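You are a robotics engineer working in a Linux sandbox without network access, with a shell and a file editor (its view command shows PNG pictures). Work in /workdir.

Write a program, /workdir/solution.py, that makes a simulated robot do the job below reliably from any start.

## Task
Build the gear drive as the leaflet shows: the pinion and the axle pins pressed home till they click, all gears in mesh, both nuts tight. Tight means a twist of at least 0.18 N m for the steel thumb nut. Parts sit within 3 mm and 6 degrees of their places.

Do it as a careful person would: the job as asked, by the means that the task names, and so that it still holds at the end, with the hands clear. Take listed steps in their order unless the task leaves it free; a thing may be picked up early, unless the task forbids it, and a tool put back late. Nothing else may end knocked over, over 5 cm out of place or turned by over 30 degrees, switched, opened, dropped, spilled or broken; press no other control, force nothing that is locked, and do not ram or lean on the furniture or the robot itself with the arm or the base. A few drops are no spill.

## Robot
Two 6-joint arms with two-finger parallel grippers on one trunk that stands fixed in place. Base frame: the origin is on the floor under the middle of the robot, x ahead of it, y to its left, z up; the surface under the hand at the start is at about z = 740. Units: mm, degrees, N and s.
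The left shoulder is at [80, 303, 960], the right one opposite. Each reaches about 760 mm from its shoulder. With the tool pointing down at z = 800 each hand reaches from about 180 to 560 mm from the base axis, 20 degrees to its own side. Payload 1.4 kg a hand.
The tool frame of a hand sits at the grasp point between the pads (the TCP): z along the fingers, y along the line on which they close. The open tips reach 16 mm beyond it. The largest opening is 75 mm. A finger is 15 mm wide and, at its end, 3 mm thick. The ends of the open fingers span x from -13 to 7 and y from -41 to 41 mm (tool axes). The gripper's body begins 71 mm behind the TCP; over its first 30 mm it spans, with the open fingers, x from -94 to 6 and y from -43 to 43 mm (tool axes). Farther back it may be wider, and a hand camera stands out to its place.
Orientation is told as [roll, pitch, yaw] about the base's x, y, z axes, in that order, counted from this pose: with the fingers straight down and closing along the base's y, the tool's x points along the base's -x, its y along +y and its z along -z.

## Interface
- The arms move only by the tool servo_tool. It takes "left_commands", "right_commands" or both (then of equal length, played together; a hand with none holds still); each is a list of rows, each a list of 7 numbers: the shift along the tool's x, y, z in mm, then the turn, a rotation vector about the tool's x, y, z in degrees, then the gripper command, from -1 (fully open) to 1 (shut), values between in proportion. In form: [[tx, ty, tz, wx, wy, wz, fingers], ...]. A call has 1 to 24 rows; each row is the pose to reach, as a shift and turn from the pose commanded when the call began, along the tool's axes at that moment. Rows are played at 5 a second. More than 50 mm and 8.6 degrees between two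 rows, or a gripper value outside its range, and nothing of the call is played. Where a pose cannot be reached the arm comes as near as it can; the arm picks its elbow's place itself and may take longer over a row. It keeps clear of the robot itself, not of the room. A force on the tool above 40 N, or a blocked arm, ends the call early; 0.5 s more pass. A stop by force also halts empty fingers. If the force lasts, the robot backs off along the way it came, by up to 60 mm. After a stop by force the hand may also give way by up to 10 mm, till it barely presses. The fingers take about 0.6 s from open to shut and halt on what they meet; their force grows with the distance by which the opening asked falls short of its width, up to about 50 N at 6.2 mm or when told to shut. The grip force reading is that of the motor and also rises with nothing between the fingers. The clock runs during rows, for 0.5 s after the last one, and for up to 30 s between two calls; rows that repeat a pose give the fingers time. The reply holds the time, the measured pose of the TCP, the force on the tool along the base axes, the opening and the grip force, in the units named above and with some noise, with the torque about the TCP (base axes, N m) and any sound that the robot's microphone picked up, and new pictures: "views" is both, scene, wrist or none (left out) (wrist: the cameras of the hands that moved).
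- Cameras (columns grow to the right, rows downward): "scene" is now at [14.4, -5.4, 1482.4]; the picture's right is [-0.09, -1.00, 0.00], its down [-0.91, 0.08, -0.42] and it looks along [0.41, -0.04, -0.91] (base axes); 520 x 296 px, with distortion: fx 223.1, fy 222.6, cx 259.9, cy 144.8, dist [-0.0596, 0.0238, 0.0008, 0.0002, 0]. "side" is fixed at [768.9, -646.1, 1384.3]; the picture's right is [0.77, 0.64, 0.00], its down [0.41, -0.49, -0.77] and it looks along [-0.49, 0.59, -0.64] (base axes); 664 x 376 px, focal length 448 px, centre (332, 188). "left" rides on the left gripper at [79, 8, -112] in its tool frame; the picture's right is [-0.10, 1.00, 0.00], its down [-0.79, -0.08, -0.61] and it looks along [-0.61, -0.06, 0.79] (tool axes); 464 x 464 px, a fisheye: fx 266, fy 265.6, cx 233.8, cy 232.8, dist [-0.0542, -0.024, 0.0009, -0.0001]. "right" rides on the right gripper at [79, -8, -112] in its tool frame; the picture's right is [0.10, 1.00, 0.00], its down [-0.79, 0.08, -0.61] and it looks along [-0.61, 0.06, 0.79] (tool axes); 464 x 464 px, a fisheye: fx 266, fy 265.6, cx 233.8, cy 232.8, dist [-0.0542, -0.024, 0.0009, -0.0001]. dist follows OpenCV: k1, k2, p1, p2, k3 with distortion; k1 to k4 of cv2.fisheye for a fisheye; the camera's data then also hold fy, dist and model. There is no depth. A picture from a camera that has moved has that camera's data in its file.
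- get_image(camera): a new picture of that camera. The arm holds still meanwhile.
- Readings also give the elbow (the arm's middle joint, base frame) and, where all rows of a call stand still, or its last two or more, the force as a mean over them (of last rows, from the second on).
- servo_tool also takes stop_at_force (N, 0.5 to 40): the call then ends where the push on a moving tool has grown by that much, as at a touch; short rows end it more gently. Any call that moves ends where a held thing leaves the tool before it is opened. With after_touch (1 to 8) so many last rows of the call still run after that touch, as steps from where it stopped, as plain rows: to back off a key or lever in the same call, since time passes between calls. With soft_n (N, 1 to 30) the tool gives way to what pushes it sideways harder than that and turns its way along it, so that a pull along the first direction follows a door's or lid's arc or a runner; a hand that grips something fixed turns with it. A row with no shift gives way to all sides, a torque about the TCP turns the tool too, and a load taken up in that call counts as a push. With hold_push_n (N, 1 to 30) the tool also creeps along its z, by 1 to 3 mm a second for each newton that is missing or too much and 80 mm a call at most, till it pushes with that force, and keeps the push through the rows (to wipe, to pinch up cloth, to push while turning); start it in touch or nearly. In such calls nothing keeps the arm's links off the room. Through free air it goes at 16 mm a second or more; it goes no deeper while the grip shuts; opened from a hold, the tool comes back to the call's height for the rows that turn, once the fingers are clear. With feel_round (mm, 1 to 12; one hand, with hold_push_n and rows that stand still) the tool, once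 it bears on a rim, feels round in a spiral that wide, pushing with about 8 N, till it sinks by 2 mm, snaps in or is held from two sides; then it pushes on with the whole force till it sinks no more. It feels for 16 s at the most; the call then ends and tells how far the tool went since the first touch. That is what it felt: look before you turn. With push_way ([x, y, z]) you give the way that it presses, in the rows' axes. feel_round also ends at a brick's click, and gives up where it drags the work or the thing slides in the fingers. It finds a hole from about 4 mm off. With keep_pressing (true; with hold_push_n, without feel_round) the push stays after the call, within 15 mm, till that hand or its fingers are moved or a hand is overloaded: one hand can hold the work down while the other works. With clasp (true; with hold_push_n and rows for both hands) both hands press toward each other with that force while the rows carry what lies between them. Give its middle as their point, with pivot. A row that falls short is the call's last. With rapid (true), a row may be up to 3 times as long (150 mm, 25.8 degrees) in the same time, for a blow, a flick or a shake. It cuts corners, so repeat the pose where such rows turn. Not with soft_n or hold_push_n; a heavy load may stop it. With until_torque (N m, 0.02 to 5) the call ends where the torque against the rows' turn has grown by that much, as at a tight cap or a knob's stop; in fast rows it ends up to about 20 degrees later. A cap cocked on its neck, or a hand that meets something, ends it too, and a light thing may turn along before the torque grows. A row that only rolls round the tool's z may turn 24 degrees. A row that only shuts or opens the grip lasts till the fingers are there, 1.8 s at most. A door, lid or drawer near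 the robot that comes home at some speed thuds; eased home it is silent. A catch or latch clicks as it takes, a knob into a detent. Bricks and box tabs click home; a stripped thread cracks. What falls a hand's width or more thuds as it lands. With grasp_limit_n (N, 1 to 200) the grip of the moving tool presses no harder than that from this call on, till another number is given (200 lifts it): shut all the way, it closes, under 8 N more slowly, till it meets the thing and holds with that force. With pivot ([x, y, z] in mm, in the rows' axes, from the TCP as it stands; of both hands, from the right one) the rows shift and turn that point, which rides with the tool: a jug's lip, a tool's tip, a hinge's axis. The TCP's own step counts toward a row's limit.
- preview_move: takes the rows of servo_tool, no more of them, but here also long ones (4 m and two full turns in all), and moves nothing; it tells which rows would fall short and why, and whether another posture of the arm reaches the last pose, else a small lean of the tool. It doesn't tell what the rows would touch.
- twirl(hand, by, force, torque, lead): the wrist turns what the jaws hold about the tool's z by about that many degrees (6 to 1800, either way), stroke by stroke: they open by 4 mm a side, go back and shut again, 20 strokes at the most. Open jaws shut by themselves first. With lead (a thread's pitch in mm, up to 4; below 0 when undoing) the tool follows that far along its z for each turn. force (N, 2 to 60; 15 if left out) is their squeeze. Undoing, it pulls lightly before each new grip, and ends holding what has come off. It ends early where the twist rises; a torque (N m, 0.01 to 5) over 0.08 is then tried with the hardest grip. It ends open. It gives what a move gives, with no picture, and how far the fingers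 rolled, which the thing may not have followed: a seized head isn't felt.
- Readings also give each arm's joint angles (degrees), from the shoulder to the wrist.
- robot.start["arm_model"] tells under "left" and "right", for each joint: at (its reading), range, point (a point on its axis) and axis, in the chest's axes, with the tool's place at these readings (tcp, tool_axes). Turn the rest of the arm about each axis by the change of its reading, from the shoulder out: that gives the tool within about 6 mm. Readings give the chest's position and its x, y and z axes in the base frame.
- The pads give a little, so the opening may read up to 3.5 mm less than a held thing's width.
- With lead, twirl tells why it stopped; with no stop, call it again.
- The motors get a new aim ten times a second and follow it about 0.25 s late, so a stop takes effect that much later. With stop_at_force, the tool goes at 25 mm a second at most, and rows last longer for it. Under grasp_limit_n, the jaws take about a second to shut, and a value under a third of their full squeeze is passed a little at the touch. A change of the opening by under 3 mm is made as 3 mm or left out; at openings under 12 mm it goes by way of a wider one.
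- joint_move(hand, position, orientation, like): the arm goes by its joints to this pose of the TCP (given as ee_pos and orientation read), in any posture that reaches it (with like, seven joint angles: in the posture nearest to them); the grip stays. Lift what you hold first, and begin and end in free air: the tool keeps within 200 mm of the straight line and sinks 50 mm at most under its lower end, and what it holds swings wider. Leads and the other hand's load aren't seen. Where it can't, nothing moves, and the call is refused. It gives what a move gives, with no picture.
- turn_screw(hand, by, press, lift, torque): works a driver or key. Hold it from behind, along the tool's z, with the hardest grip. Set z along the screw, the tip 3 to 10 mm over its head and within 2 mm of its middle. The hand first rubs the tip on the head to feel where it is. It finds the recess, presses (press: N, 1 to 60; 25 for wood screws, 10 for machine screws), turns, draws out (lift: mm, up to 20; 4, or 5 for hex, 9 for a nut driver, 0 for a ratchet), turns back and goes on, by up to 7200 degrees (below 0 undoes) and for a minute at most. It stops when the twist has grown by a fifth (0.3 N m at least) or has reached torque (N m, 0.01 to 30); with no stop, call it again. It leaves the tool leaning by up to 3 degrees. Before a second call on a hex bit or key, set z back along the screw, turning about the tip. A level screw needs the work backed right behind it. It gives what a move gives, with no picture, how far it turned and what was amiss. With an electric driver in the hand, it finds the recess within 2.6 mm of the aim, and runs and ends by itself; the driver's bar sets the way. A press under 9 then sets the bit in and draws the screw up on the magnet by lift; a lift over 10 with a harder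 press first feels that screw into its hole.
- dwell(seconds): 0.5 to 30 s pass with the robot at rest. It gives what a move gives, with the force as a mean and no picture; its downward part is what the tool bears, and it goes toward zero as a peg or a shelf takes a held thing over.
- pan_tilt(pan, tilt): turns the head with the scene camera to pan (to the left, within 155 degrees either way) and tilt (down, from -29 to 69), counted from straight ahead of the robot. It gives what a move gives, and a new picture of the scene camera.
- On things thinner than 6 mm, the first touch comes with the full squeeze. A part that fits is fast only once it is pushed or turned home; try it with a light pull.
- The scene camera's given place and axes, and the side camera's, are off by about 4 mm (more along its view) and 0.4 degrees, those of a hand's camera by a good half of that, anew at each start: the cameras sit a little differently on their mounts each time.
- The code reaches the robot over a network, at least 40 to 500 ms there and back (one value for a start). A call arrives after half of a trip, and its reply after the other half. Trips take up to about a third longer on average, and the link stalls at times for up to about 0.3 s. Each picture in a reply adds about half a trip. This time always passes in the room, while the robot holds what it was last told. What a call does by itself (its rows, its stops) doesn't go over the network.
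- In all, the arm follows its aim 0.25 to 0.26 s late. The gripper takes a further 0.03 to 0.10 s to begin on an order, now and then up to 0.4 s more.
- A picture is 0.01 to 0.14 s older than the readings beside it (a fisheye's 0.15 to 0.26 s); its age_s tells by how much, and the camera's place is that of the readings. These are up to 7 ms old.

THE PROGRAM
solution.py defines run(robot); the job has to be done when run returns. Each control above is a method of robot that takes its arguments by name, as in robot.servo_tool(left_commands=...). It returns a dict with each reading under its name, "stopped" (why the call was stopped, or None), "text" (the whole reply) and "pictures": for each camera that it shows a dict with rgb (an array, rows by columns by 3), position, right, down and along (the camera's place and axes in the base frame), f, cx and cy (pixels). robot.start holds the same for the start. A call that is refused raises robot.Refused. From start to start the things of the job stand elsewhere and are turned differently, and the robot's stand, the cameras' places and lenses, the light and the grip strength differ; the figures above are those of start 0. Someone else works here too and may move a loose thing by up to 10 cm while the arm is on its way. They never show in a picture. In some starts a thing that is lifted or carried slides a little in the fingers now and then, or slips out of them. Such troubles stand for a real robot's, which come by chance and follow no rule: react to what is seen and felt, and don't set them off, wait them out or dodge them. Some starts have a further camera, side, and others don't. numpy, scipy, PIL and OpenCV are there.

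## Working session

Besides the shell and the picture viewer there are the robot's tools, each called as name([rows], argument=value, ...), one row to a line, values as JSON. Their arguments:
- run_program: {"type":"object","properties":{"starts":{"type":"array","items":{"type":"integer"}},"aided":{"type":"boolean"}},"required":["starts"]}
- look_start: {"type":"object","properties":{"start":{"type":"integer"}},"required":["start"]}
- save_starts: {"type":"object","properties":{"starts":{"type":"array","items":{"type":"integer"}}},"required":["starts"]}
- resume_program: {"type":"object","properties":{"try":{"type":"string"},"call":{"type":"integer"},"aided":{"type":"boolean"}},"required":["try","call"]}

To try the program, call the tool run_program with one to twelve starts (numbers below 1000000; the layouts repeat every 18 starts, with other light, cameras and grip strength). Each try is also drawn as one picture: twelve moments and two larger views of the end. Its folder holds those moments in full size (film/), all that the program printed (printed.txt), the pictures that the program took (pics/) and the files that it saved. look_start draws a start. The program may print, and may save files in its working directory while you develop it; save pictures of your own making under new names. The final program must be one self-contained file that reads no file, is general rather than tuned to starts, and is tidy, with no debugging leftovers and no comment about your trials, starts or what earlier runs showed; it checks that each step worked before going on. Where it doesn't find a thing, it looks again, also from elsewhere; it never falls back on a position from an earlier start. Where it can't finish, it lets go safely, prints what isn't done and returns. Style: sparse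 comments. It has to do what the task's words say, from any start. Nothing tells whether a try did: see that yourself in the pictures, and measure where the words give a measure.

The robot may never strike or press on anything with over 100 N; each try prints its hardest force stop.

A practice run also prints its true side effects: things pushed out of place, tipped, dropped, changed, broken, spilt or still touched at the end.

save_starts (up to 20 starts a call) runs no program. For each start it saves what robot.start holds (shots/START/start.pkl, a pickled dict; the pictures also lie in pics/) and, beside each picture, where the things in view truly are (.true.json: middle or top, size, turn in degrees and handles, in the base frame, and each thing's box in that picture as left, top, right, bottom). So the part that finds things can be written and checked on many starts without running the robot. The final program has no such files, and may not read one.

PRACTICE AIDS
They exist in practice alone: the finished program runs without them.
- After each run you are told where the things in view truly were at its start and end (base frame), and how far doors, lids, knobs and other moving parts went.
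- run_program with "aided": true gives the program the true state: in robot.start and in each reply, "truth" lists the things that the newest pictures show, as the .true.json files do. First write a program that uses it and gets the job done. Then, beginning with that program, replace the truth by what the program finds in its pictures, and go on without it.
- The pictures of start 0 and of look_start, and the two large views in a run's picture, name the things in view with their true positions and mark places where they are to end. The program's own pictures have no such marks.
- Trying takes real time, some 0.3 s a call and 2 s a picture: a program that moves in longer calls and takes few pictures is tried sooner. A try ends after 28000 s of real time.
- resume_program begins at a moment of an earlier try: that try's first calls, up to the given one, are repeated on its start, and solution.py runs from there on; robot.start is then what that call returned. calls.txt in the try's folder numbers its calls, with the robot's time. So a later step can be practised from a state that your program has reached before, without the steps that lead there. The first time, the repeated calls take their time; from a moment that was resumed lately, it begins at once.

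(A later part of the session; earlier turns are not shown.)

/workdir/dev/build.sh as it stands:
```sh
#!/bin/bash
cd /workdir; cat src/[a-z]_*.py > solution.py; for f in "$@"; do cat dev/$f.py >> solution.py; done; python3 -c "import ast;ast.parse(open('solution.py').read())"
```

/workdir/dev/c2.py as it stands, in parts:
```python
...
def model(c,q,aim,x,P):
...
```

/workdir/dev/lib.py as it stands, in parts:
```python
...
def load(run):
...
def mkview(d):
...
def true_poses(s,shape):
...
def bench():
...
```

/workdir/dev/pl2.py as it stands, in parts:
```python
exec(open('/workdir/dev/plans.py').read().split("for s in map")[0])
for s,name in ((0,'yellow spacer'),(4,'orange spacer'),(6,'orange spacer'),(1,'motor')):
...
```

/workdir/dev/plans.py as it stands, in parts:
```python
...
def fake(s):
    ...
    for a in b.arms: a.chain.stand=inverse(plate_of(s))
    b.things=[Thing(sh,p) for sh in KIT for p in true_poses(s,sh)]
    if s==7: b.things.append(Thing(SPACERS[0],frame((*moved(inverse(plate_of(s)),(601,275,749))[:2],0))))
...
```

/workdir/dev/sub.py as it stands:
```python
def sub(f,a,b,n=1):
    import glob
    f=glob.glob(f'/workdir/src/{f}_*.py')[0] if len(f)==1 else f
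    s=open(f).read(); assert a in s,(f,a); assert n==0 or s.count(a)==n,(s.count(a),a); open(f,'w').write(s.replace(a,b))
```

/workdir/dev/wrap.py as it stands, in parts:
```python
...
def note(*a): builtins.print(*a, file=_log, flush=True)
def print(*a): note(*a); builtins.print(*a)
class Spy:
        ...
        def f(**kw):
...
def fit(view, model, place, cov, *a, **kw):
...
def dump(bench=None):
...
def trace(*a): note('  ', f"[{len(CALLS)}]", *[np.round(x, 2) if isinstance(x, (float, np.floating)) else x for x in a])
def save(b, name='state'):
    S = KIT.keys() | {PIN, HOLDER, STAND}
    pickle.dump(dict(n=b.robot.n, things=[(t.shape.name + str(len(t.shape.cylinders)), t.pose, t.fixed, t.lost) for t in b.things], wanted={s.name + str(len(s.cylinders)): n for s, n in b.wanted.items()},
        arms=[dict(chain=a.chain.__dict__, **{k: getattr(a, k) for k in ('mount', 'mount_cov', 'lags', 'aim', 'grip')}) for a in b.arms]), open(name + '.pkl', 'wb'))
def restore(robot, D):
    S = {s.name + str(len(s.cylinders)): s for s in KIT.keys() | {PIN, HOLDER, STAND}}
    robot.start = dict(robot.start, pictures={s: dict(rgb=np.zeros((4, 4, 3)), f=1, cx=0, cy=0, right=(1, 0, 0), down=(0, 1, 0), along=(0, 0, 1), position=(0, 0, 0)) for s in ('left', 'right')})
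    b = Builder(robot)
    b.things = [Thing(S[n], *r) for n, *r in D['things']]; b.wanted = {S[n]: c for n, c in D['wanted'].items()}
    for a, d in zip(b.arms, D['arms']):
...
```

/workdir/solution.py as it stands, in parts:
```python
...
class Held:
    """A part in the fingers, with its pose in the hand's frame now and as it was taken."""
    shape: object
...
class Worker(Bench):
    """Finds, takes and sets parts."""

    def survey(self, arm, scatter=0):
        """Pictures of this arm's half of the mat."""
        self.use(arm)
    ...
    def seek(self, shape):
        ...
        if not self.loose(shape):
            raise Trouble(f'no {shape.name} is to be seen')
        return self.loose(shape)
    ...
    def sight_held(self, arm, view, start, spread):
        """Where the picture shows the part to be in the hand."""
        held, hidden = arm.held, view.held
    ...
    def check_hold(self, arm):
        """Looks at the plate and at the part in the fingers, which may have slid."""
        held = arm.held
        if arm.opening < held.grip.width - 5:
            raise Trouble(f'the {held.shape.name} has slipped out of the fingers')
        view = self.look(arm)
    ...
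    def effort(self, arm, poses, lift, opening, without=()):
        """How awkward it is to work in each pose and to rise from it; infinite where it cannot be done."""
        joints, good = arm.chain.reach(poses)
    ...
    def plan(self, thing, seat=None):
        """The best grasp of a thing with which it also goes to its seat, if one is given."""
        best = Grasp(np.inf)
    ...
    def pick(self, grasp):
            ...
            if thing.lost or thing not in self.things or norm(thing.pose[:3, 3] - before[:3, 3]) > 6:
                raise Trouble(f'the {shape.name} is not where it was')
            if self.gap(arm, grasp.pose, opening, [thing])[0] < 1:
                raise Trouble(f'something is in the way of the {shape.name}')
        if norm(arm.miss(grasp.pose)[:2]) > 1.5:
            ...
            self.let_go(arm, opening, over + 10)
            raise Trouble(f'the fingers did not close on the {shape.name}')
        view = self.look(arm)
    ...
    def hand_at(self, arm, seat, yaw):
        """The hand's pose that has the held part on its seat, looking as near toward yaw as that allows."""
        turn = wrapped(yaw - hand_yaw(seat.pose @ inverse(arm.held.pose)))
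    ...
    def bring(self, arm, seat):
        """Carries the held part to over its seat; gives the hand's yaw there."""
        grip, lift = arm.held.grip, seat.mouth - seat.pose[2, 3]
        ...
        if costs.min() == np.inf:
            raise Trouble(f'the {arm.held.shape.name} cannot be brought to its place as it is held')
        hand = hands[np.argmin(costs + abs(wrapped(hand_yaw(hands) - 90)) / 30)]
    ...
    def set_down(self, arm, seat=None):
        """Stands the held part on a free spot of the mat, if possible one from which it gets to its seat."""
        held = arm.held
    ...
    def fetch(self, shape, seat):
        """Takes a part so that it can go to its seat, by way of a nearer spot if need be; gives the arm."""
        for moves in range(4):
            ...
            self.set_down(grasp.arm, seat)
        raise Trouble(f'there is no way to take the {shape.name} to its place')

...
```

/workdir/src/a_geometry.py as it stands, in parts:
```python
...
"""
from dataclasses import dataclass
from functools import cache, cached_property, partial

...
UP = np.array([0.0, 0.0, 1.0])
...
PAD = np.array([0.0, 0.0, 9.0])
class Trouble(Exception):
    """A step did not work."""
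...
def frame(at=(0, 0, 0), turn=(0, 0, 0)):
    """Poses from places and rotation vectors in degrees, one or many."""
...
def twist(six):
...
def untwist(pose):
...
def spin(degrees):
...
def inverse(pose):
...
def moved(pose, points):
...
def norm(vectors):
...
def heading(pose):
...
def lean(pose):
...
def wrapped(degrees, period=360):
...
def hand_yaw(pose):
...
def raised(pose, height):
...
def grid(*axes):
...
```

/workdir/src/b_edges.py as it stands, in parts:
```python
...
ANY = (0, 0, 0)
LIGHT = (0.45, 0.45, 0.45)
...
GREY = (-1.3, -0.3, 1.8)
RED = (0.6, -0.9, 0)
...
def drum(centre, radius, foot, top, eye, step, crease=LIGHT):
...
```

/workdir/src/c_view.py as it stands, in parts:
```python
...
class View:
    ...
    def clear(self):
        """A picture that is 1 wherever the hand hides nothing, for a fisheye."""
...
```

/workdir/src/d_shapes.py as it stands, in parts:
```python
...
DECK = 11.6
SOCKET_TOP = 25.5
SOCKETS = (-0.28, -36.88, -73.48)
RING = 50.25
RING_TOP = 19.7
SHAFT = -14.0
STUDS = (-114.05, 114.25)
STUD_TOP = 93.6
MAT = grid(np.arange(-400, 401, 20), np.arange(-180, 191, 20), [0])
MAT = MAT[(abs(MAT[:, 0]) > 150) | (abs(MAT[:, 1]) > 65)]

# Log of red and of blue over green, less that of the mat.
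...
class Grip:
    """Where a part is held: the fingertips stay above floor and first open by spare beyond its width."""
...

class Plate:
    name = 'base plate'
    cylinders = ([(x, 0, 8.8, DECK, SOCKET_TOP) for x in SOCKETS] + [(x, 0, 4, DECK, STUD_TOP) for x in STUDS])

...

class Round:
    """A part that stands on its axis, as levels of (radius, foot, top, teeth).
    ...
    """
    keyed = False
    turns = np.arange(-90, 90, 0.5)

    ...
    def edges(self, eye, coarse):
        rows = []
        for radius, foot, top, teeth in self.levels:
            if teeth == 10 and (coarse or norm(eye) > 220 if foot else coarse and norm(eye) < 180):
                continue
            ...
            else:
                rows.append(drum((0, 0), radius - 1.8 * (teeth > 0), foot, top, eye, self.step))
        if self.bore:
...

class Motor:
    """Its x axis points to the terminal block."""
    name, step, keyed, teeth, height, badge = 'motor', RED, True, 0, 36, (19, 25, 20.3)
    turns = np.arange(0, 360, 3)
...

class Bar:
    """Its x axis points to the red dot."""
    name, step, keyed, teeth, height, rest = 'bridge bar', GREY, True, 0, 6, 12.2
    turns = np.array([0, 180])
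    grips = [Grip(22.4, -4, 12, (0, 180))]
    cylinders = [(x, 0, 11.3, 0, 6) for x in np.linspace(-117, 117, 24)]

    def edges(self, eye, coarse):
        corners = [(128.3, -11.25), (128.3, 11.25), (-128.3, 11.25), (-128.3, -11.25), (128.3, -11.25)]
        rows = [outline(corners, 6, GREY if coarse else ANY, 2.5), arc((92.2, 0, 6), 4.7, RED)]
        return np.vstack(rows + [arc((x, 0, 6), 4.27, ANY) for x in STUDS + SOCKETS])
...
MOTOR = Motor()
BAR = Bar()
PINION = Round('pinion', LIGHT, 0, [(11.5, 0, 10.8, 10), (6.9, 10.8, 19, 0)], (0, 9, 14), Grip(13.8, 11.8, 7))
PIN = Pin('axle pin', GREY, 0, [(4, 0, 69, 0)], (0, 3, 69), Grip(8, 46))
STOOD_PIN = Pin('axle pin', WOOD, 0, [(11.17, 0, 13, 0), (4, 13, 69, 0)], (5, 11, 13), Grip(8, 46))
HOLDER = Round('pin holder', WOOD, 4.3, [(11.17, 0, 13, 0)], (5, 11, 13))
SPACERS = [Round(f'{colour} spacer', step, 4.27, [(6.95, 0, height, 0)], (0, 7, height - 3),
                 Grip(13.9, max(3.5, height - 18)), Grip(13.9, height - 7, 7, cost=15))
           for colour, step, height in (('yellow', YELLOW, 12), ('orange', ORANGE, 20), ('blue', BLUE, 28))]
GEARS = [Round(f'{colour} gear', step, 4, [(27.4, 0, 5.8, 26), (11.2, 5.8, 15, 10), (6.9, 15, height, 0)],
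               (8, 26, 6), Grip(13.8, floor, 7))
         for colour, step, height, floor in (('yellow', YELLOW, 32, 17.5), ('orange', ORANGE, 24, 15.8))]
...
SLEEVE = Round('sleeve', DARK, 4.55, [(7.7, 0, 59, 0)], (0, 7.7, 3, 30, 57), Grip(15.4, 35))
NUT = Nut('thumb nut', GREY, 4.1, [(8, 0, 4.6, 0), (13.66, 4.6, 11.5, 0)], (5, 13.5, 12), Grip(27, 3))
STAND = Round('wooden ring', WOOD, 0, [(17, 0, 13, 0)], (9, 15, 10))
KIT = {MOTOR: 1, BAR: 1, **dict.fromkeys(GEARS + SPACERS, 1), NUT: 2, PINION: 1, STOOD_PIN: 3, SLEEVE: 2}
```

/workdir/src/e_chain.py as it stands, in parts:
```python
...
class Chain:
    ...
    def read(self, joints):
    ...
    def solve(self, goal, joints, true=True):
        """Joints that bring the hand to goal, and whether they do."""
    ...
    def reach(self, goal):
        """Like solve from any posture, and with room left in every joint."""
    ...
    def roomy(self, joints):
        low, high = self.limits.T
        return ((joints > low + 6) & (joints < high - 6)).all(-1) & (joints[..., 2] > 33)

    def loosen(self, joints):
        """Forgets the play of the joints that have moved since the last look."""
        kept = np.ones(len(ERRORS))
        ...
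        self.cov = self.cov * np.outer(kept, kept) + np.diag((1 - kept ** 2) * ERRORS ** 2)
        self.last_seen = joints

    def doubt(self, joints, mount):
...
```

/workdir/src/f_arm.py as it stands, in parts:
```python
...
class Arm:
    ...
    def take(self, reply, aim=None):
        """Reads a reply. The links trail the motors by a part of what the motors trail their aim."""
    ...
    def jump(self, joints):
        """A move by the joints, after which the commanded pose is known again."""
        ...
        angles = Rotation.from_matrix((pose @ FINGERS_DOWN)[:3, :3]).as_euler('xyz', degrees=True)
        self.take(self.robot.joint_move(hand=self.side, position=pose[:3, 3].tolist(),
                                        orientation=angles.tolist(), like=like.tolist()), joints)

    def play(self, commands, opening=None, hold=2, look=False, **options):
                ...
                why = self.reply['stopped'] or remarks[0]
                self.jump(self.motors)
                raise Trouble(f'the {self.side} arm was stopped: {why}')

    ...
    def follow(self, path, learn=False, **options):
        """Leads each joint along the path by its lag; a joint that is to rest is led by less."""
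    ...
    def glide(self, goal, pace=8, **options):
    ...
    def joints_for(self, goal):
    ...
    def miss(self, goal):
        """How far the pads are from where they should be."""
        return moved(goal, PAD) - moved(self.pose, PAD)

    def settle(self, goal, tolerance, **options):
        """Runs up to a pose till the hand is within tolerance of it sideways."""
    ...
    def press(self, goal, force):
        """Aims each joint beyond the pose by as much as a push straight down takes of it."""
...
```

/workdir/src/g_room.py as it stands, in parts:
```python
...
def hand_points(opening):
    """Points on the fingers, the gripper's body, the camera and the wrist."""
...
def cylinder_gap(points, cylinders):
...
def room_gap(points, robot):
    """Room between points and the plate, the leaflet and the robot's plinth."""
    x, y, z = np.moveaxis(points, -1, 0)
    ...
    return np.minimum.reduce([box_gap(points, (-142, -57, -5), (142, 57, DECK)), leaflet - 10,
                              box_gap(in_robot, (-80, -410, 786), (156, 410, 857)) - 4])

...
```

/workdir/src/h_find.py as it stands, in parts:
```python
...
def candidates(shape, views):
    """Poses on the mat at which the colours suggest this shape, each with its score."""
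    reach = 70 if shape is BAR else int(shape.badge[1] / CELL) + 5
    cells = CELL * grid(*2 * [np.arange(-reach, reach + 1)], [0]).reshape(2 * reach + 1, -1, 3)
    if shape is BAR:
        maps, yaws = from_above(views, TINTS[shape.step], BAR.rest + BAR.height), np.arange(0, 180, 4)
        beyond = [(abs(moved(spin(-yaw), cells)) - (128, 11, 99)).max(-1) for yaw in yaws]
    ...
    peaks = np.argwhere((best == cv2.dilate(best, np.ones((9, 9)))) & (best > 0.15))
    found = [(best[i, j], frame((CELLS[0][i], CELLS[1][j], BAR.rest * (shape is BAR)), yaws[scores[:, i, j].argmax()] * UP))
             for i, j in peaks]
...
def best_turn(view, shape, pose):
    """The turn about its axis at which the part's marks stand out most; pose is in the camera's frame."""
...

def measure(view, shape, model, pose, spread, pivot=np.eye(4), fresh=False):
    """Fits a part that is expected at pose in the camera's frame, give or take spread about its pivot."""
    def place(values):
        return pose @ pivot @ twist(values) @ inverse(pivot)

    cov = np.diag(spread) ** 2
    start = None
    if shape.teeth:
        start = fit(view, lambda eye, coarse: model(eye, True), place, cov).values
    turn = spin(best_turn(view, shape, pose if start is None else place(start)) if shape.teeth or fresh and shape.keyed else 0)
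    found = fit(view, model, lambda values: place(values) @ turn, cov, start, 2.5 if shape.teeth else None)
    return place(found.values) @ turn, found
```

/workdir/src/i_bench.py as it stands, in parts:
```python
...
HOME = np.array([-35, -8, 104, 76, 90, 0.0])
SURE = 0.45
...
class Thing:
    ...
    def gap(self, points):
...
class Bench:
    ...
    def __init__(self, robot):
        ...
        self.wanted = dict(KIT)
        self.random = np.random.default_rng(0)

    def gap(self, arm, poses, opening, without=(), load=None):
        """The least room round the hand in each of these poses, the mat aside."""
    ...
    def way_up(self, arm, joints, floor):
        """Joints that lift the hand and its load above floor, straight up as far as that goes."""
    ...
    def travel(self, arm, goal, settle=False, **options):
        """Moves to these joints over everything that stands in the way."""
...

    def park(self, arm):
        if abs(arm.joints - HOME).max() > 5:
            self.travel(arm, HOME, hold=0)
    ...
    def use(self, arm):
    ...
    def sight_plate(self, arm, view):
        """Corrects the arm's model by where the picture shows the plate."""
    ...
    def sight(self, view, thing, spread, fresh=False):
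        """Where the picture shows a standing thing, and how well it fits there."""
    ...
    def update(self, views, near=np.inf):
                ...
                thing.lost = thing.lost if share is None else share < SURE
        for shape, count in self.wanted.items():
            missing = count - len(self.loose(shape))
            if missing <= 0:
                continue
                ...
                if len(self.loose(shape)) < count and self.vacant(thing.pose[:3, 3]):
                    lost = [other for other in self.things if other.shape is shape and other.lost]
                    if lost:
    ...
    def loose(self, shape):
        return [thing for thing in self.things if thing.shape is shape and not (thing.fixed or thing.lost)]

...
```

View /workdir/v/a.png

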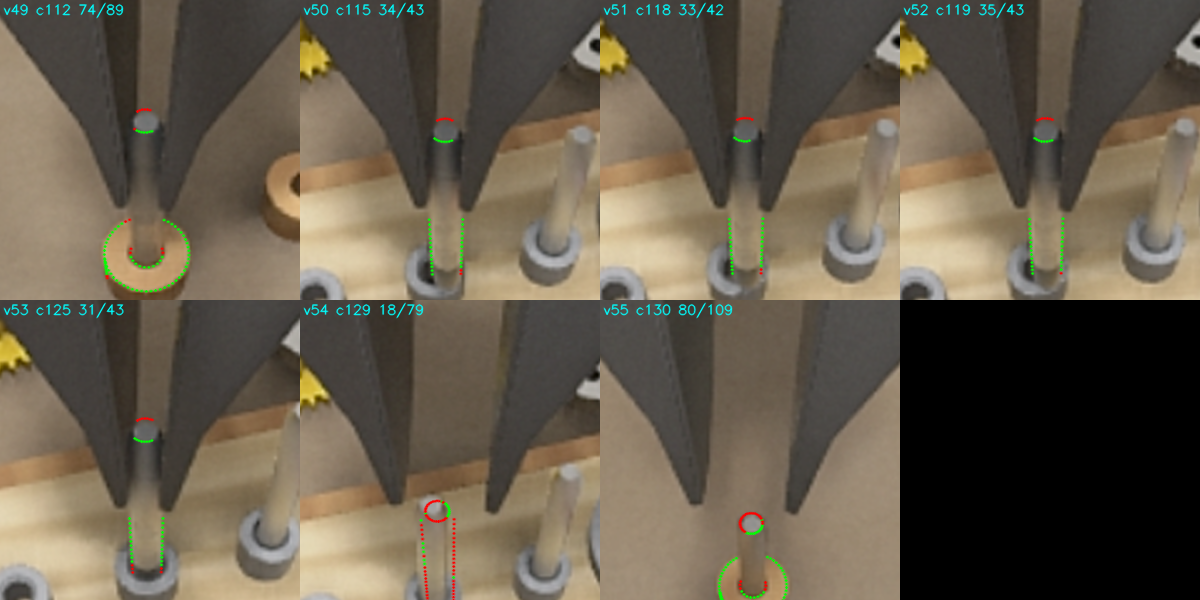

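```bash
cd /workdir && python3 - <<'E'
exec(open('dev/sub.py').read())
# shapes
sub('d',"STUD_TOP = 93.6\n","STUD_TOP = 93.6\nTHREAD_TOP = 85.0\nTHREAD_PITCH = 1.25\n")
sub('d','''class Plate:
    name = 'base plate'
''','''class Shape:
    """What all things have: rest is the height at which they wait, feet the points that meet their mates."""
    keyed, teeth, rest = False, 0, 0
    feet = [(0, 0, 0)]


class Plate(Shape):
    name = 'base plate'
''')
sub('d',"class Round:","class Round(Shape):")
sub('d',"    keyed = False\n    turns","    turns")
sub('d',"class Motor:","class Motor(Shape):")
sub('d',"name, step, keyed, teeth, height, badge = 'motor', RED, True, 0, 36,","name, step, keyed, height, badge = 'motor', RED, True, 36,")
sub('d',"class Bar:","class Bar(Shape):")
sub('d',"name, step, keyed, teeth, height, rest = 'bridge bar', GREY, True, 0, 6, 12.2","name, step, keyed, height = 'bridge bar', GREY, True, 6")
sub('d',"""    grips = [Grip(22.4, -4, 12, (0, 180))]
""","""    feet = [(x, 0, 0) for x in STUDS]
""")
sub('d',"""np.linspace(-117, 117, 24)]
""","""np.linspace(-117, 117, 24)]

    def __init__(self, rest):
        self.rest, self.grips = rest, [Grip(22.4, max(-4, 2.2 - rest), 12, (0, 180))]
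""")
sub('d',"BAR = Bar()\n","BAR = Bar(12.2)\n")
sub('d',"KIT = {MOTOR: 1, BAR: 1, **dict.fromkeys(GEARS + SPACERS, 1), NUT: 2, PINION: 1, STOOD_PIN: 3, SLEEVE: 2}",
"""PARTS = [MOTOR, BAR, *GEARS, *SPACERS, NUT, PINION, STOOD_PIN, SLEEVE, PIN, Bar(0)]
KIT = {shape.name: 1 for shape in PARTS} | {NUT.name: 2, PIN.name: 3, SLEEVE.name: 2}""")
sub('d',"rows.append(drum((0, 0), radius - 1.8 * (teeth > 0), foot, top, eye, self.step))","rows.append(drum((0, 0), radius - 1.8 * (teeth > 0), foot, top, eye, self.step, crease))")
sub('d',"""        rows = []
        for radius, foot, top, teeth in self.levels:
            if teeth == 10""","""        rows, crease = [], ANY if norm(eye) < 180 and self is not PINION else LIGHT
        for radius, foot, top, teeth in self.levels:
            if teeth == 10""")
# find
sub('h',"reach = 70 if shape is BAR else","reach = 70 if isinstance(shape, Bar) else")
sub('h',"    if shape is BAR:\n","    if isinstance(shape, Bar):\n")
sub('h',"BAR.rest + BAR.height","shape.rest + shape.height")
sub('h',"BAR.rest * (shape is BAR)","shape.rest")
s=open('src/h_find.py').read(); s=s[:s.index('def measure(')]+'''def measure(view, shape, model, pose, spread, pivot=np.eye(4), fresh=False):
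    """Fits a part that is expected at pose in the camera's frame, give or take spread about its pivot."""
    def place(values):
        return pose @ pivot @ twist(values) @ inverse(pivot)

    def refine(start, reach):
        turn = spin(best_turn(view, shape, place(start)) if shape.teeth or fresh and shape.keyed else 0)
        found = fit(view, model, lambda values: place(values) @ turn, cov, start, reach)
        return place(found.values) @ turn, found

    cov = np.diag(spread) ** 2
    if shape.teeth:
        tries = [refine(fit(view, lambda eye, coarse: model(eye, True), place, cov).values, 2.5)]
    else:
        tries = [refine(np.zeros(6), None)]
    if tries[0][1].share < 0.62 and not fresh:
        wide = 0.7 * np.diag(spread)[np.array(spread) * (1, 1, 1, 0, 0, 0) > 0.9]
        tries += [refine(start, 2.5) for start in np.vstack([np.zeros(6), wide, -wide])]
    return max(tries, key=lambda pair: pair[1].hits.sum())
'''; open('src/h_find.py','w').write(s)
# room
sub('g','''the plate, the leaflet and the robot's plinth."""''','''the plate, the leaflet, the robot's plinth and its arms' feet."""''')
sub('g',"(156, 410, 857)) - 4])","(156, 410, 857)) - 4,\n                              cylinder_gap(in_robot, [(60, side, 70, 857, 1020) for side in (-300, 300)])])")
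# chain
sub('e',"& (joints[..., 2] > 33)","& (abs(joints[..., 2] - 93) < 60)")
sub('e','''since the last look."""''','''since the last look; the plate may have shifted, too."""''')
sub('e',"        self.last_seen = joints\n","        self.cov[[0, 1, 5], [0, 1, 5]] += np.array([0.15, 0.15, 0.04]) ** 2\n        self.last_seen = joints\n")
# arm
sub('f','''        self.take(self.robot.joint_move(hand=self.side, position=pose[:3, 3].tolist(),
                                        orientation=angles.tolist(), like=like.tolist()), joints)
''','''        with suppress(self.robot.Refused):
            self.take(self.robot.joint_move(hand=self.side, position=pose[:3, 3].tolist(),
                                            orientation=angles.tolist(), like=like.tolist()), joints)
''')
sub('f',"                self.jump(self.motors)\n","                self.take(self.reply)\n                self.jump(self.motors)\n")
sub('f','''        """How far the pads are from where they should be."""
        return moved(goal, PAD) - moved(self.pose, PAD)
''','''        """How far the held part's foot, or else the pads, are from where they should be."""
        points = moved(self.held.pose, self.held.shape.feet) if self.held else [PAD]
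        misses = moved(goal, points) - moved(self.pose, points)
        return misses[norm(misses[:, :2]).argmax()]
''')
sub('a',"from dataclasses import dataclass\n","from contextlib import suppress\nfrom dataclasses import dataclass, replace\n")
# bench
sub('i',"""        for shape, count in self.wanted.items():
            missing = count - len(self.loose(shape))
""","""        for shape in PARTS:
            count = self.wanted[shape.name]
            missing = count - len(self.loose(shape))
""")
sub('i',"if other.shape is shape and other.lost]","if other.shape.name == shape.name and other.lost]")
sub('i',"if thing.shape is shape and not (thing.fixed or thing.lost)]","if thing.shape.name == shape.name and not (thing.fixed or thing.lost)]")
sub('i',"""    def park(self, arm):
        if abs(arm.joints - HOME).max() > 5:""","""    def park(self, arm):
        if abs(arm.joints - HOME).max() > 5:""")
sub('i',"        self.random = np.random.default_rng(0)\n","        self.random = np.random.default_rng(0)\n        self.failures = 0\n")
E
cat > src/j_work.py <<'E'


# ---------------------------------------------------------------- handling parts

TILTS = np.array([-35, -25, -16, -8, 0, 8, 16, 25, 33, 40, 47, 54])
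SPOTS = [(90, -110), (300, -100), (300, 110), (90, 130)]
SEARCH = [(0, 0), (0, 0), (1.1, 0), (-1.1, 0), (0, 0), (0, 0.9), (0, -0.9), (2.2, 0), (-2.2, 0),
          (1.2, 1), (-1.2, -1), (1.2, -1), (-1.2, 1), (3.3, 0), (-3.3, 0)]


@dataclass
class Seat:
    """Where a part belongs. Its foot meets its mate at the height mouth, and is in once it is depth below it.

    pitch is the turn after which the part fits again, 0 for any turn.
    """
    pose: np.ndarray
    mouth: float
    pitch: float = 0
    depth: float = 4
    clicks: bool = False

    @property
    def lift(self):
        return self.mouth - self.pose[2, 3]


@dataclass
class Grasp:
    cost: float
    arm: Arm = None
    thing: Thing = None
    grip: Grip = None
    yaw: float = 0
    tilt: float = 0

    @property
    def pose(self):
        turn = heading(self.thing.pose) if self.thing.shape.keyed else 0
        return frame(self.thing.pose[:3, 3], turn * UP) @ self.grip.hand(self.yaw, self.tilt)


@dataclass(eq=False)
class Held:
    """A part in the fingers, with its pose in the hand's frame now and as it was taken."""
    shape: Shape
    grip: Grip
    pose: np.ndarray
    taken: np.ndarray


class Worker(Bench):
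    """Finds, takes and sets parts."""

    def look(self, arm):
        view = arm.view()
        self.sight_plate(arm, view)
        return view

    def look_at(self, spot, arm=None, height=200, scatter=0):
        """A picture of this spot from above, or None where the arm cannot take one."""
        arm = arm or self.arms[int(moved(inverse(self.arms[0].chain.stand), (*spot[:2], 0))[1] < 0)]
        joints, options = self.viewpoints(arm, [spot], (-20, -10, 0, 10, 20, 30, 40), height)
        if not len(joints):
            return None
        costs = abs(joints[:, 5]) / 3 + abs(options[:, 2]) + self.random.uniform(0, scatter, len(joints))
        self.use(arm)
        self.travel(arm, joints[costs.argmin()], look=True, opening=75)
        return self.look(arm)

    def survey(self, arm, scatter=0):
        """Pictures of this arm's half of the mat."""
        spots = np.array(SPOTS) * (-1 if arm.side == 'left' else 1, 1) + self.random.uniform(-scatter, scatter, (4, 2))
        return [view for spot in spots if (view := self.look_at(spot, arm, 200 - scatter, scatter))]

    def prepare(self):
        self.find_stand()
        views = []
        for arm in self.arms:
            self.calibrate(arm)
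            views += self.survey(arm)
        self.update(views)
        for score, pose in candidates(STAND, views):
            if score > 0.4 and self.vacant(pose[:3, 3]):
                self.things.append(Thing(STAND, pose, True))

    def seek(self, shape):
        """The loose things of a kind. Looks for those that are gone, first where they were."""
        def found():
            return len(self.loose(shape)) >= self.wanted[shape.name]

        for thing in [thing for thing in self.things if thing.shape.name == shape.name and thing.lost]:
            views = []
            for scatter in (0, 50, 50):
                spot = thing.pose[:2, 3] + self.random.uniform(-scatter, scatter, 2)
                if not found() and (view := self.look_at(spot, None, 180, scatter)):
                    views.append(view)
                    self.update(views, 400)
        for scatter in (0, 40, 60):
            for arm in self.arms:
                if not found() and (scatter == 0 or not self.loose(shape)):
                    self.update(self.survey(arm, scatter))
        if not self.loose(shape):
            raise Trouble(f'no {shape.name} is to be seen')
        return self.loose(shape)

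    def sight_held(self, arm, view, start, spread):
        """Where the picture shows the part to be in the hand."""
        held, hidden = arm.held, view.held
        hand = inverse(start)
        pivot = frame(moved(hand, PAD)[2] * UP, hand_yaw(hand) * UP)
        view.held = []
        pose, found = measure(view, held.shape, held.shape.edges, inverse(arm.mount) @ start, spread, pivot)
        view.held = hidden
        return arm.mount @ pose, found

    def holds(self, arm):
        return arm.opening > 0.7 * arm.held.grip.width - 1

    def check_hold(self, arm):
        """Looks at the plate and at the part in the fingers, which may have slid."""
        held = arm.held
        if not self.holds(arm):
            raise Trouble(f'the {held.shape.name} has slipped out of the fingers')
        view = self.look(arm)
        pose, found = self.sight_held(arm, view, held.taken, (0.5, 0.4, 1.2, 0.3, 0.6, 1.5))
        slid, other = self.sight_held(arm, view, held.taken, (1.2, 0.5, 5, 0.4, 3, 2))
        if other.hits.sum() > 1.15 * found.hits.sum() + 2 and other.share > SURE:
            trace('slid', untwist(inverse(held.taken) @ slid), found.hits.sum(), other.hits.sum(), len(other.hits))
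            held.pose = held.taken = slid
        elif found.share > 0.35:
            held.pose = pose
        else:
            trace('hold unseen', found.share, other.share)
        return view

    def effort(self, arm, poses, lift, opening, without=()):
        """How awkward it is to work in each pose and to rise from it; infinite where it cannot be done."""
        joints, good = arm.chain.reach(poses)
        costs = np.full(len(poses), np.inf)
        if good.any():
            higher, solved = arm.chain.solve(raised(poses[good], lift), joints[good])
            gaps = self.gap(arm, poses[good], opening, without)
            possible = solved & arm.chain.roomy(higher) & (gaps > 1.8)
            possible &= moved(poses[good], hand_points(round(opening)))[..., 2].min(1) > 2
            strain = np.maximum(0, 65 - higher[:, 2]) / 2 + np.maximum(0, abs(higher[:, 5]) - 60) / 5
            costs[good] = np.where(possible, strain + 60 / np.maximum(gaps, 1), np.inf)
        return costs + self.random.uniform(0, 8 * self.failures, len(costs))

    def plan(self, thing, seat=None):
        """The best grasp of a thing with which it also goes to its seat, if one is given."""
        best = Grasp(np.inf)
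        for arm in self.arms:
            for grip in thing.shape.grips:
                if grip.cost >= best.cost or grip.ahead and seat is not None:
                    continue
                hands = grip.hand(*grid(grip.yaws, TILTS).T)
                opening = grip.width + grip.spare
                start = thing.pose if thing.shape.keyed else frame(thing.pose[:3, 3])
                costs = self.effort(arm, start @ hands, max(25, thing.shape.height - grip.floor + 12), opening, [thing])
                costs = costs.reshape(-1, len(TILTS)) + np.maximum(TILTS, -TILTS / 2) + grip.cost
                if seat is not None and costs.min() < np.inf:
                    put = self.effort(arm, seat.pose @ hands, seat.lift + 16, opening, [thing])
                    put = put.reshape(-1, len(TILTS)) + 2 * np.maximum(TILTS - 25, 0)
                    costs += put if thing.shape.keyed else put.min(0)
                i, j = np.unravel_index(costs.argmin(), costs.shape)
                if costs[i, j] < best.cost:
                    best = Grasp(costs[i, j], arm, thing, grip, grip.yaws[i], TILTS[j])
        return best

    def pick(self, grasp):
        """Closes the fingers on a thing, after a look from high above it and one from close by."""
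        arm, thing, grip = grasp.arm, grasp.thing, grasp.grip
        shape, opening = thing.shape, grip.width + grip.spare
        over = shape.height - grip.floor + 6
        self.use(arm)
        way_down = self.way_up(arm, arm.chain.reach(raised(grasp.pose, over))[0], 80)[::-1]
        self.travel(arm, way_down[0], look=True, opening=opening, grasp_limit_n=200)
        for near in (False, True):
            before = thing.pose
            if near:
                arm.follow(way_down[1:] or way_down, hold=0)
                arm.settle(raised(grasp.pose, over), 1.5)
            self.update([self.look(arm)], 200 if near else 280)
            if thing.lost or thing not in self.things or norm(thing.pose[:3, 3] - before[:3, 3]) > 6:
                raise Trouble(f'the {shape.name} is not where it was')
            if self.gap(arm, grasp.pose, opening, [thing])[0] < 0.5:
                raise Trouble(f'something is in the way of the {shape.name}')
        if norm(arm.miss(grasp.pose)[:2]) > 1.5:
            arm.settle(raised(grasp.pose, over), 1.2)
        for _ in range(3):
            arm.glide(grasp.pose, 3)
            if arm.miss(grasp.pose)[2] > -1.2:
                break
        trace('grip', arm.miss(grasp.pose), arm.force)
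        if arm.miss(grasp.pose)[2] < -3:
            raise Trouble(f'the fingers do not get down round the {shape.name}')
        arm.rest(opening=0, hold=3, look=True)
        if not -4.5 < arm.opening - grip.width < 1.5:
            self.let_go(arm, opening, over + 10)
            raise Trouble(f'the fingers did not close on the {shape.name}')
        view = self.look(arm)
        pose = inverse(arm.pose) @ thing.pose
        pose[1, 3] -= moved(pose, moved(inverse(pose), PAD)[2] * UP + (grip.ahead, 0, 0))[1]
        arm.held = Held(shape, grip, pose, pose)
        pose, found = self.sight_held(arm, view, pose, (1.5, 0.5, 0.5, 0.4, 0.3, 3))
        if found.share > 0.35:
            arm.held.pose = arm.held.taken = pose
        self.things.remove(thing)
        self.wanted[shape.name] -= not thing.fixed
        if shape is STOOD_PIN:
            arm.held.shape = PIN
            self.things.append(Thing(HOLDER, thing.pose, True))

    def let_go(self, arm, opening, rise):
        arm.rest(hold=1)
        arm.rest(opening=opening, hold=3)
        arm.held = None
        arm.glide(raised(arm.pose, rise), 6, look=True)

    def release(self, arm):
        grip = arm.held.grip
        self.let_go(arm, grip.width + grip.spare, arm.held.shape.height - grip.floor + 14)

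    def foot(self, arm):
        return arm.pose @ arm.held.pose

    def height(self, arm):
        return moved(self.foot(arm), arm.held.shape.feet)[:, 2].max()

    def hand_at(self, arm, seat, yaw):
        """The hand's pose that has the held part on its seat, looking as near toward yaw as that allows."""
        turn = wrapped(yaw - hand_yaw(seat.pose @ inverse(arm.held.pose)))
        if seat.pitch:
            turn = np.round(turn / seat.pitch) * seat.pitch
        return seat.pose @ spin(turn) @ inverse(arm.held.pose)

    def bring(self, arm, seat):
        """Carries the held part to over its seat; gives the hand's yaw there."""
        grip = arm.held.grip
        hands = self.hand_at(arm, seat, np.arange(0, 360, 5))
        costs = self.effort(arm, hands, seat.lift + 15, grip.width + grip.spare)
        if costs.min() == np.inf:
            raise Trouble(f'the {arm.held.shape.name} cannot be brought to its place as it is held')
        hand = hands[np.argmin(costs + abs(wrapped(hand_yaw(hands) - 90)) / 30)]
        self.travel(arm, arm.chain.reach(raised(hand, seat.lift + 15))[0], settle=True, look=True)
        return hand_yaw(hand)

    def insert(self, arm, seat):
        """Brings the held part's foot past the mouth, trying spots round the likeliest one."""
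        yaw, held = self.bring(arm, seat), arm.held
        self.check_hold(arm)
        arm.settle(raised(self.hand_at(arm, seat, yaw), seat.lift + 6), 1.2)
        self.check_hold(arm)
        for attempt, aside in enumerate(SEARCH):
            goal = frame(moved(spin(yaw), (*aside, 0))) @ self.hand_at(arm, seat, yaw)
            if attempt or norm(arm.miss(goal)[:2]) > 0.6:
                arm.settle(raised(goal, seat.lift + 6), 0.65)
            arm.glide(raised(goal, seat.lift - 10), 1.4, look=True)
            view = self.check_hold(arm)
            above = self.height(arm) - seat.mouth
            trace('insert', attempt, self.foot(arm)[:2, 3] - seat.pose[:2, 3], above, lean(self.foot(arm)), arm.force)
            if above < -seat.depth:
                return
            if above > 1.8 and len(held.shape.feet) == 1:
                lower = held.pose @ frame(-above * UP)
                held.pose = held.taken = self.sight_held(arm, view, lower, (1.5, 0.4, 0.4, 0.3, 0.6, 1.5))[0]
            arm.glide(raised(arm.pose, 9), 3, hold=0)
        raise Trouble(f'the {held.shape.name} does not go in')

    def set_down(self, arm, seat=None):
        """Stands the held part on a free spot of the mat, if possible one from which it gets to its seat."""
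        held = arm.held
        shape = PARTS[-1] if held.shape is BAR else held.shape
        radius = max(np.hypot(x, y) + r for x, y, r, _, _ in shape.cylinders)
        spots = grid(np.arange(-350, 351, 35), np.arange(-165, 166, 33), [4])
        room = np.minimum.reduce([room_gap(spots, arm.chain.stand)] + [thing.gap(spots) for thing in self.things])
        spots = spots[room > min(radius, 45) + 18] * (1, 1, 0)
        centre = np.r_[(self.foot(arm) if seat is None else seat.pose)[0, 3], -60, 0]
        spots = spots[np.argsort(norm(spots - centre))[:40]]
        poses = frame(spots[:, None], np.outer(np.arange(0, 360, 30), UP)).reshape(-1, 4, 4)
        hands = poses @ inverse(held.pose)
        costs = self.effort(arm, hands, 20, held.grip.width + 16) + norm(poses[:, :3, 3] - centre) / 12
        order = [i for i in np.argsort(costs) if costs[i] < np.inf and self.gap(arm, hands[i], 0, load=held)[0] > 8]
        if not order:
            raise Trouble(f'there is no room to put the {shape.name} down')
        if not shape.keyed:
            order = [i for k, i in enumerate(order) if i // 12 not in np.array(order[:k]) // 12]
        if seat is not None:
            order = sorted(order[:14], key=lambda i: costs[i] + min(self.plan(Thing(shape, poses[i]), seat).cost, 500))
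        self.travel(arm, arm.chain.reach(raised(hands[order[0]], 16))[0], settle=True, look=True)
        self.check_hold(arm)
        goal = self.hand_at(arm, Seat(poses[order[0]], 0), hand_yaw(arm.pose))
        arm.settle(raised(goal, 6), 2)
        arm.glide(raised(goal, -3), 1.5)
        thing = Thing(shape, frame((*self.foot(arm)[:2, 3], 0), heading(self.foot(arm)) * UP))
        held.grip = replace(held.grip, spare=16)
        self.release(arm)
        self.things.append(thing)
        self.wanted[shape.name] += 1
        self.update([self.look(arm)], 200)

    def fetch(self, shape, seat):
        """Takes a part so that it can go to its seat, by way of a nearer spot if need be; gives the arm."""
        for moves in range(4):
            things = self.seek(shape)
            grasp = min((self.plan(thing, seat) for thing in things), key=lambda grasp: grasp.cost)
            direct = grasp.cost < (np.inf if moves or shape is PIN else 110)
            if not direct:
                grasp = min((self.plan(thing) for thing in things), key=lambda grasp: grasp.cost)
            trace('plan', direct, grasp.cost, grasp.arm and grasp.arm.side, grasp.yaw, grasp.tilt)
            if grasp.cost == np.inf:
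                break
            self.pick(grasp)
            grasp.arm.glide(raised(grasp.arm.pose, 22), 4)
            if direct:
                return grasp.arm
            self.set_down(grasp.arm, seat)
        raise Trouble(f'there is no way to take the {shape.name} to its place')

    def recover(self):
        """Gets the hands empty and clear. A part that has slipped out is to be looked for again."""
        for arm in self.arms:
            if arm.held and self.holds(arm):
                with suppress(Trouble):
                    self.set_down(arm)
            if arm.held and not self.holds(arm):
                self.things.append(Thing(arm.held.shape, frame((*self.foot(arm)[:2, 3], 0)), lost=True))
                self.wanted[arm.held.shape.name] += 1
                arm.held = None
            if not arm.held and arm.grip == 1:
                arm.rest(opening=arm.opening + 10, hold=3)
            self.park(arm)
E
cat > src/k_job.py <<'E'


# ---------------------------------------------------------------- the job

BAR_TOP = DECK + SLEEVE.height + BAR.height
PRESSES = (10, 15, 20, 25, 30)
SNUG, TIGHT = 0.12, 0.33


class Builder(Worker):
    """The steps of the leaflet."""

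    def push_home(self, arm, seat):
        """Lowers the held part and presses it till it clicks or is down; tells whether it is home."""
        def home():
            trace('home', self.foot(arm)[:3, 3] - seat.pose[:3, 3], lean(self.foot(arm)), arm.force, arm.heard)
            return 'snap' in arm.heard if seat.clicks else self.height(arm) < seat.pose[2, 3] + 1.2

        goal = self.hand_at(arm, seat, hand_yaw(arm.pose))
        arm.glide(goal, 4)
        for force in PRESSES if seat.clicks else (4,):
            if home():
                return True
            arm.press(goal, force)
        if not seat.clicks:
            for turn in (4, -4, 8, -8, 0) if arm.held.shape.teeth else (1.5, -1.5, 0):
                if self.height(arm) > seat.pose[2, 3] + 3:
                    arm.press(seat.pose @ spin(turn / len(arm.held.shape.feet)) @ inverse(seat.pose) @ goal, 4)
        return home()

    def inspect(self, view, shape, seat, heights):
        """The part as a picture shows it on its mate, or None."""
        guesses = [Thing(shape, raised(seat.pose, height), True) for height in heights]
        pose, found = max((self.sight(view, guess, (0.8, 0.8, 2.5, 0.3, 0.3, 3)) for guess in guesses),
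                          key=lambda pair: pair[1].share)
        trace('inspect', pose[:3, 3] - seat.pose[:3, 3], heading(pose), found.share)
        return Thing(shape, frame(pose[:3, 3], heading(pose) * UP), True) if found.share > SURE else None

    def place(self, shape, seat):
        """Puts a part on its seat and makes sure that it is home; gives it as a thing."""
        thing, clicked, presses = None, False, 0
        for self.failures in range(9):
            arm, felt, threaded = None, False, thing is not None
            try:
                if thing is None:
                    arm = self.fetch(shape, seat)
                    shape, arm.heard = arm.held.shape, ''
                    self.insert(arm, seat)
                else:
                    grasp = self.plan(thing, seat)
                    if grasp.arm is None:
                        raise Trouble(f'the {shape.name} cannot be gripped where it is')
                    self.pick(grasp)
                    arm = grasp.arm
                threaded = True
                felt = self.push_home(arm, seat)
                presses += 1
            except Trouble as trouble:
                trace('TROUBLE', trouble)
                last = trouble
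            clicked |= bool(arm) and 'snap' in arm.heard
            left = raised(seat.pose, 0 if thing is None else thing.pose[2, 3] - seat.pose[2, 3])
            if thing in self.things:
                self.things.remove(thing)
            if threaded and arm:
                left = frame((*seat.pose[:2, 3], max(self.height(arm), seat.pose[2, 3])), heading(self.foot(arm)) * UP)
                self.release(arm)
                thing = self.inspect(self.look(arm), shape, seat, {0, 0 if felt else left[2, 3] - seat.pose[2, 3]})
            else:
                near = bool(arm) and not self.holds(arm) and norm(self.foot(arm)[:2, 3] - seat.pose[:2, 3]) < 12
                self.recover()
                thing = None
                if not (near or threaded):
                    continue
            for scatter in (0, 60):
                if thing is None and (view := self.look_at(seat.pose[:2, 3], None, 150, scatter)):
                    thing = self.inspect(view, shape, seat, np.arange(0, seat.lift + 1, 5))
            if thing and not threaded:
                self.things = [other for other in self.things if not (other.lost and other.shape is shape)]
                self.wanted[shape.name] -= 1
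            if thing is None and threaded:
                thing = Thing(shape, left, True)
            if thing:
                self.things.append(thing)
                down = thing.pose[2, 3] < seat.pose[2, 3] + (4 if felt else 2.2)
                if down and (clicked or presses > 2 or not seat.clicks):
                    thing.pose[2, 3], self.failures = seat.pose[2, 3], 0
                    return thing
                last = Trouble(f'the {shape.name} does not go home')
        raise last

    def sweep(self, nut):
        """The arm, tilt and yaws of the widest easy stroke round a nut."""
        grip, yaws = NUT.grips[0], np.arange(0, 360, 6)
        best = (-np.inf, None, 0, None)
        for arm in self.arms:
            for tilt in TILTS[1:9]:
                hands = frame(nut.pose[:3, 3]) @ grip.hand(yaws, np.full(len(yaws), tilt))
                costs = self.effort(arm, hands, 16, grip.width + 12, [nut])
                for count in range(5, 27, 3):
                    means = np.mean([np.roll(costs, k) for k in range(count)], 0)
                    score = 30 * np.log(count) - means.min() - abs(tilt)
                    if score > best[0]:
                        best = (score, arm, tilt, yaws[means.argmin()] - 6 * np.arange(count))
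        if best[1] is None:
            raise Trouble('no hand can turn the nut')
        return best[1:]

    def wind(self, arm, nut, idle):
        """Turns the gripped nut on by small steps while it resists; gives the twist that it last took."""
        centre, start = frame(nut.pose[:3, 3]), arm.pose
        for step in range(1, 12):
            arm.follow([arm.joints_for(centre @ spin(-3.5 * step) @ inverse(centre) @ start)], hold=3)
            torque = arm.torque[2] + np.cross(arm.pose[:3, 3] - nut.pose[:3, 3], arm.force)[2] / 1000
            trace('wind', step, torque, idle, (arm.aim - arm.motors)[5], arm.force, arm.opening)
            if not SNUG < torque - idle < TIGHT:
                break
        return torque

    def run_down(self, nut):
        """Turns a nut stroke by stroke till it is tight. The light grip of a stroke slips before it overtightens."""
        arm, tilt, yaws = self.sweep(nut)
        grip, idle = NUT.grips[0], [0.05]
        trace('sweep', arm.side, tilt, yaws[0], yaws[-1])
        hands, opening = grip.hand(yaws, np.full(len(yaws), tilt)), grip.width + 12
        drops = (yaws[0] - yaws) / 360 * THREAD_PITCH
        self.use(arm)
        start = frame(nut.pose[:3, 3]) @ hands[0]
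        self.travel(arm, arm.chain.reach(raised(start, 16))[0], settle=True, look=True, opening=opening)
        for stroke in range(int(9 * THREAD_PITCH / drops[-1])):
            seen, found = self.sight(self.look(arm), nut, (0.5, 0.5, 2, 0.2, 0.2, 1))
            if found.share > SURE:
                nut.pose[2, 3] = np.clip(nut.pose[2, 3] + 0.4 * (seen[2, 3] - 0.5 - nut.pose[2, 3]), BAR_TOP, THREAD_TOP)
            poses = frame(nut.pose[:3, 3]) @ hands
            if stroke == 0:
                arm.glide(poses[0], 2)
            if norm(arm.miss(poses[0])) > 2.5:
                arm.settle(poses[0], 1.5)
            trace('stroke', stroke, nut.pose[2, 3], seen[2, 3], found.share, arm.miss(poses[0]))
            arm.rest(opening=0, hold=3, grasp_limit_n=200)
            if abs(arm.opening - grip.width + 1) > 3:
                raise Trouble('the fingers did not close on the nut')
            torque = self.wind(arm, nut, np.median(idle))
            tight = torque - np.median(idle) >= TIGHT
            if not tight:
                idle.append(min(torque, 0.15))
                ahead = wrapped(yaws - hand_yaw(arm.pose)) < -2
                arm.follow(arm.chain.reach(raised(poses, -1.5 - drops))[0][ahead], grasp_limit_n=20)
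                nut.pose[2, 3] = max(BAR_TOP, nut.pose[2, 3] - drops[-1])
            if tight:
                self.let_go(arm, opening, 25)
                return
            arm.rest(hold=1)
            arm.rest(opening=opening, hold=3)
            arm.follow(arm.chain.reach(frame(nut.pose[:3, 3]) @ hands)[0][-2::-1], look=True)
        raise Trouble('the nut does not get tight')

    def fit_motor(self):
        self.driver = self.place(MOTOR, Seat(frame((RING, 0, DECK)), RING_TOP, 360))

    def fit_pinion(self):
        shaft = moved(self.driver.pose, (SHAFT, 0, 0))[:2]
        self.driver = self.place(PINION, Seat(frame((*shaft, DECK + 26)), DECK + 35.5, depth=3.5, clicks=True))

    def fit_pin(self, k):
        self.place(PIN, Seat(frame((SOCKETS[k], 0, DECK)), SOCKET_TOP, depth=1.8, clicks=True))

    def fit_spacer(self, k):
        self.place(SPACERS[k], Seat(frame((SOCKETS[k], 0, SOCKET_TOP)), DECK + PIN.height))

    def fit_gear(self, k):
        turn = -wrapped(heading(self.driver.pose) - 180, 36) * 10 / 26
        pose = frame((SOCKETS[k], 0, SOCKET_TOP + SPACERS[k].height), turn * UP)
        self.driver = self.place(GEARS[k], Seat(pose, DECK + PIN.height, 360 / 26))

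    def fit_sleeve(self, k):
        self.place(SLEEVE, Seat(frame((STUDS[k], 0, DECK)), STUD_TOP))

    def fit_bar(self):
        self.place(BAR, Seat(frame((0, 0, BAR_TOP - BAR.height)), STUD_TOP, 360))

    def fit_nut(self, k):
        nut = self.place(NUT, Seat(frame((STUDS[k], 0, THREAD_TOP)), STUD_TOP))
        nut.pose[:2, 3] = STUDS[k], 0
        for self.failures in range(5):
            try:
                self.run_down(nut)
                break
            except Trouble as trouble:
                trace('TROUBLE', trouble)
                if self.failures == 4:
                    raise
                self.recover()
        self.failures = 0
        if nut.pose[2, 3] > BAR_TOP + 3:
            raise Trouble('the nut has jammed above the bar')

    def steps(self):
        return ([('the motor', self.fit_motor), ('the pinion', self.fit_pinion)]
                + [(f'axle pin {k + 1}', partial(self.fit_pin, k)) for k in range(3)]
                + [(f'the {SPACERS[k].name}', partial(self.fit_spacer, k)) for k in range(3)]
                + [(f'the {GEARS[k].name}', partial(self.fit_gear, k)) for k in range(3)]
                + [(f'sleeve {k + 1}', partial(self.fit_sleeve, k)) for k in range(2)]
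                + [('the bridge bar', self.fit_bar)]
                + [(f'thumb nut {k + 1}', partial(self.fit_nut, k)) for k in range(2)])
E
cat > dev/x6.py <<'E'
def run(robot):
    robot = Spy(robot); b = Builder(robot); name = 'prepare'
    try:
        b.prepare(); note([(t.shape.name, t.pose[:2, 3].round().tolist()) for t in b.things])
        for k, (name, step) in enumerate(b.steps()):
            note('STEP', name, robot.t, robot.n); save(b, f'state{k}'); step()
        b.recover()
    except Trouble as e: print(name, e); note(traceback.format_exc())
    finally: dump(b)
E
python3 - <<'E'
exec(open('/workdir/dev/sub.py').read())
sub('/workdir/dev/wrap.py',"    S = KIT.keys() | {PIN, HOLDER, STAND}\n","")
sub('/workdir/dev/wrap.py',"(t.shape.name + str(len(t.shape.cylinders)), t.pose","((PARTS + [HOLDER, STAND]).index(t.shape), t.pose")
sub('/workdir/dev/wrap.py',"wanted={s.name + str(len(s.cylinders)): n for s, n in b.wanted.items()},","wanted=b.wanted, driver=getattr(b, 'driver', b.plate).pose,")
sub('/workdir/dev/wrap.py',"    S = {s.name + str(len(s.cylinders)): s for s in KIT.keys() | {PIN, HOLDER, STAND}}\n","    S = PARTS + [HOLDER, STAND]\n")
sub('/workdir/dev/wrap.py',"b.wanted = {S[n]: c for n, c in D['wanted'].items()}","b.wanted = D['wanted']; b.driver = Thing(None, D['driver'])")
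sub('/workdir/dev/plans.py',"for sh in KIT for","for sh in PARTS[:-2] for")
E
cat > dev/t8.py <<'E'
exec(open('/workdir/dev/lib.py').read())
for run,lst in (('015_start5',[(81,GEARS[0]),(84,GEARS[0]),(86,GEARS[0])]),('014_start0',[(32,PINION)]),('014_start5',[(32,PINION)])):
    L=load(run); s=int(run.split('start')[1])
    for n,sh in lst:
        b=bench(); v=mkview(L['views'][n]); p=true_poses(s,sh)[0]; t=Thing(sh,p); t0=time.time(); pose,f=b.sight(v,t,(3,3,.7,.2,.2,3)); print(run,n,f.share,pose[:3,3]-p[:3,3],time.time()-t0)
E
python3 dev/t8.py; dev/build.sh wrap x6
```

```text
015_start5 81 0.7100840336134454 [-0.27 -0.13  0.11] 0.2656095027923584
015_start5 84 0.7245762711864406 [-0.03  0.18  0.13] 0.22976040840148926
015_start5 86 0.6962025316455697 [-0.28  0.3   0.1 ] 0.18978500366210938
014_start0 32 0.7021276595744681 [1.05 0.76 0.01] 0.0601651668548584
014_start5 32 0.7263157894736842 [-0.87 -0.04 -0.05] 0.06964635848999023
```

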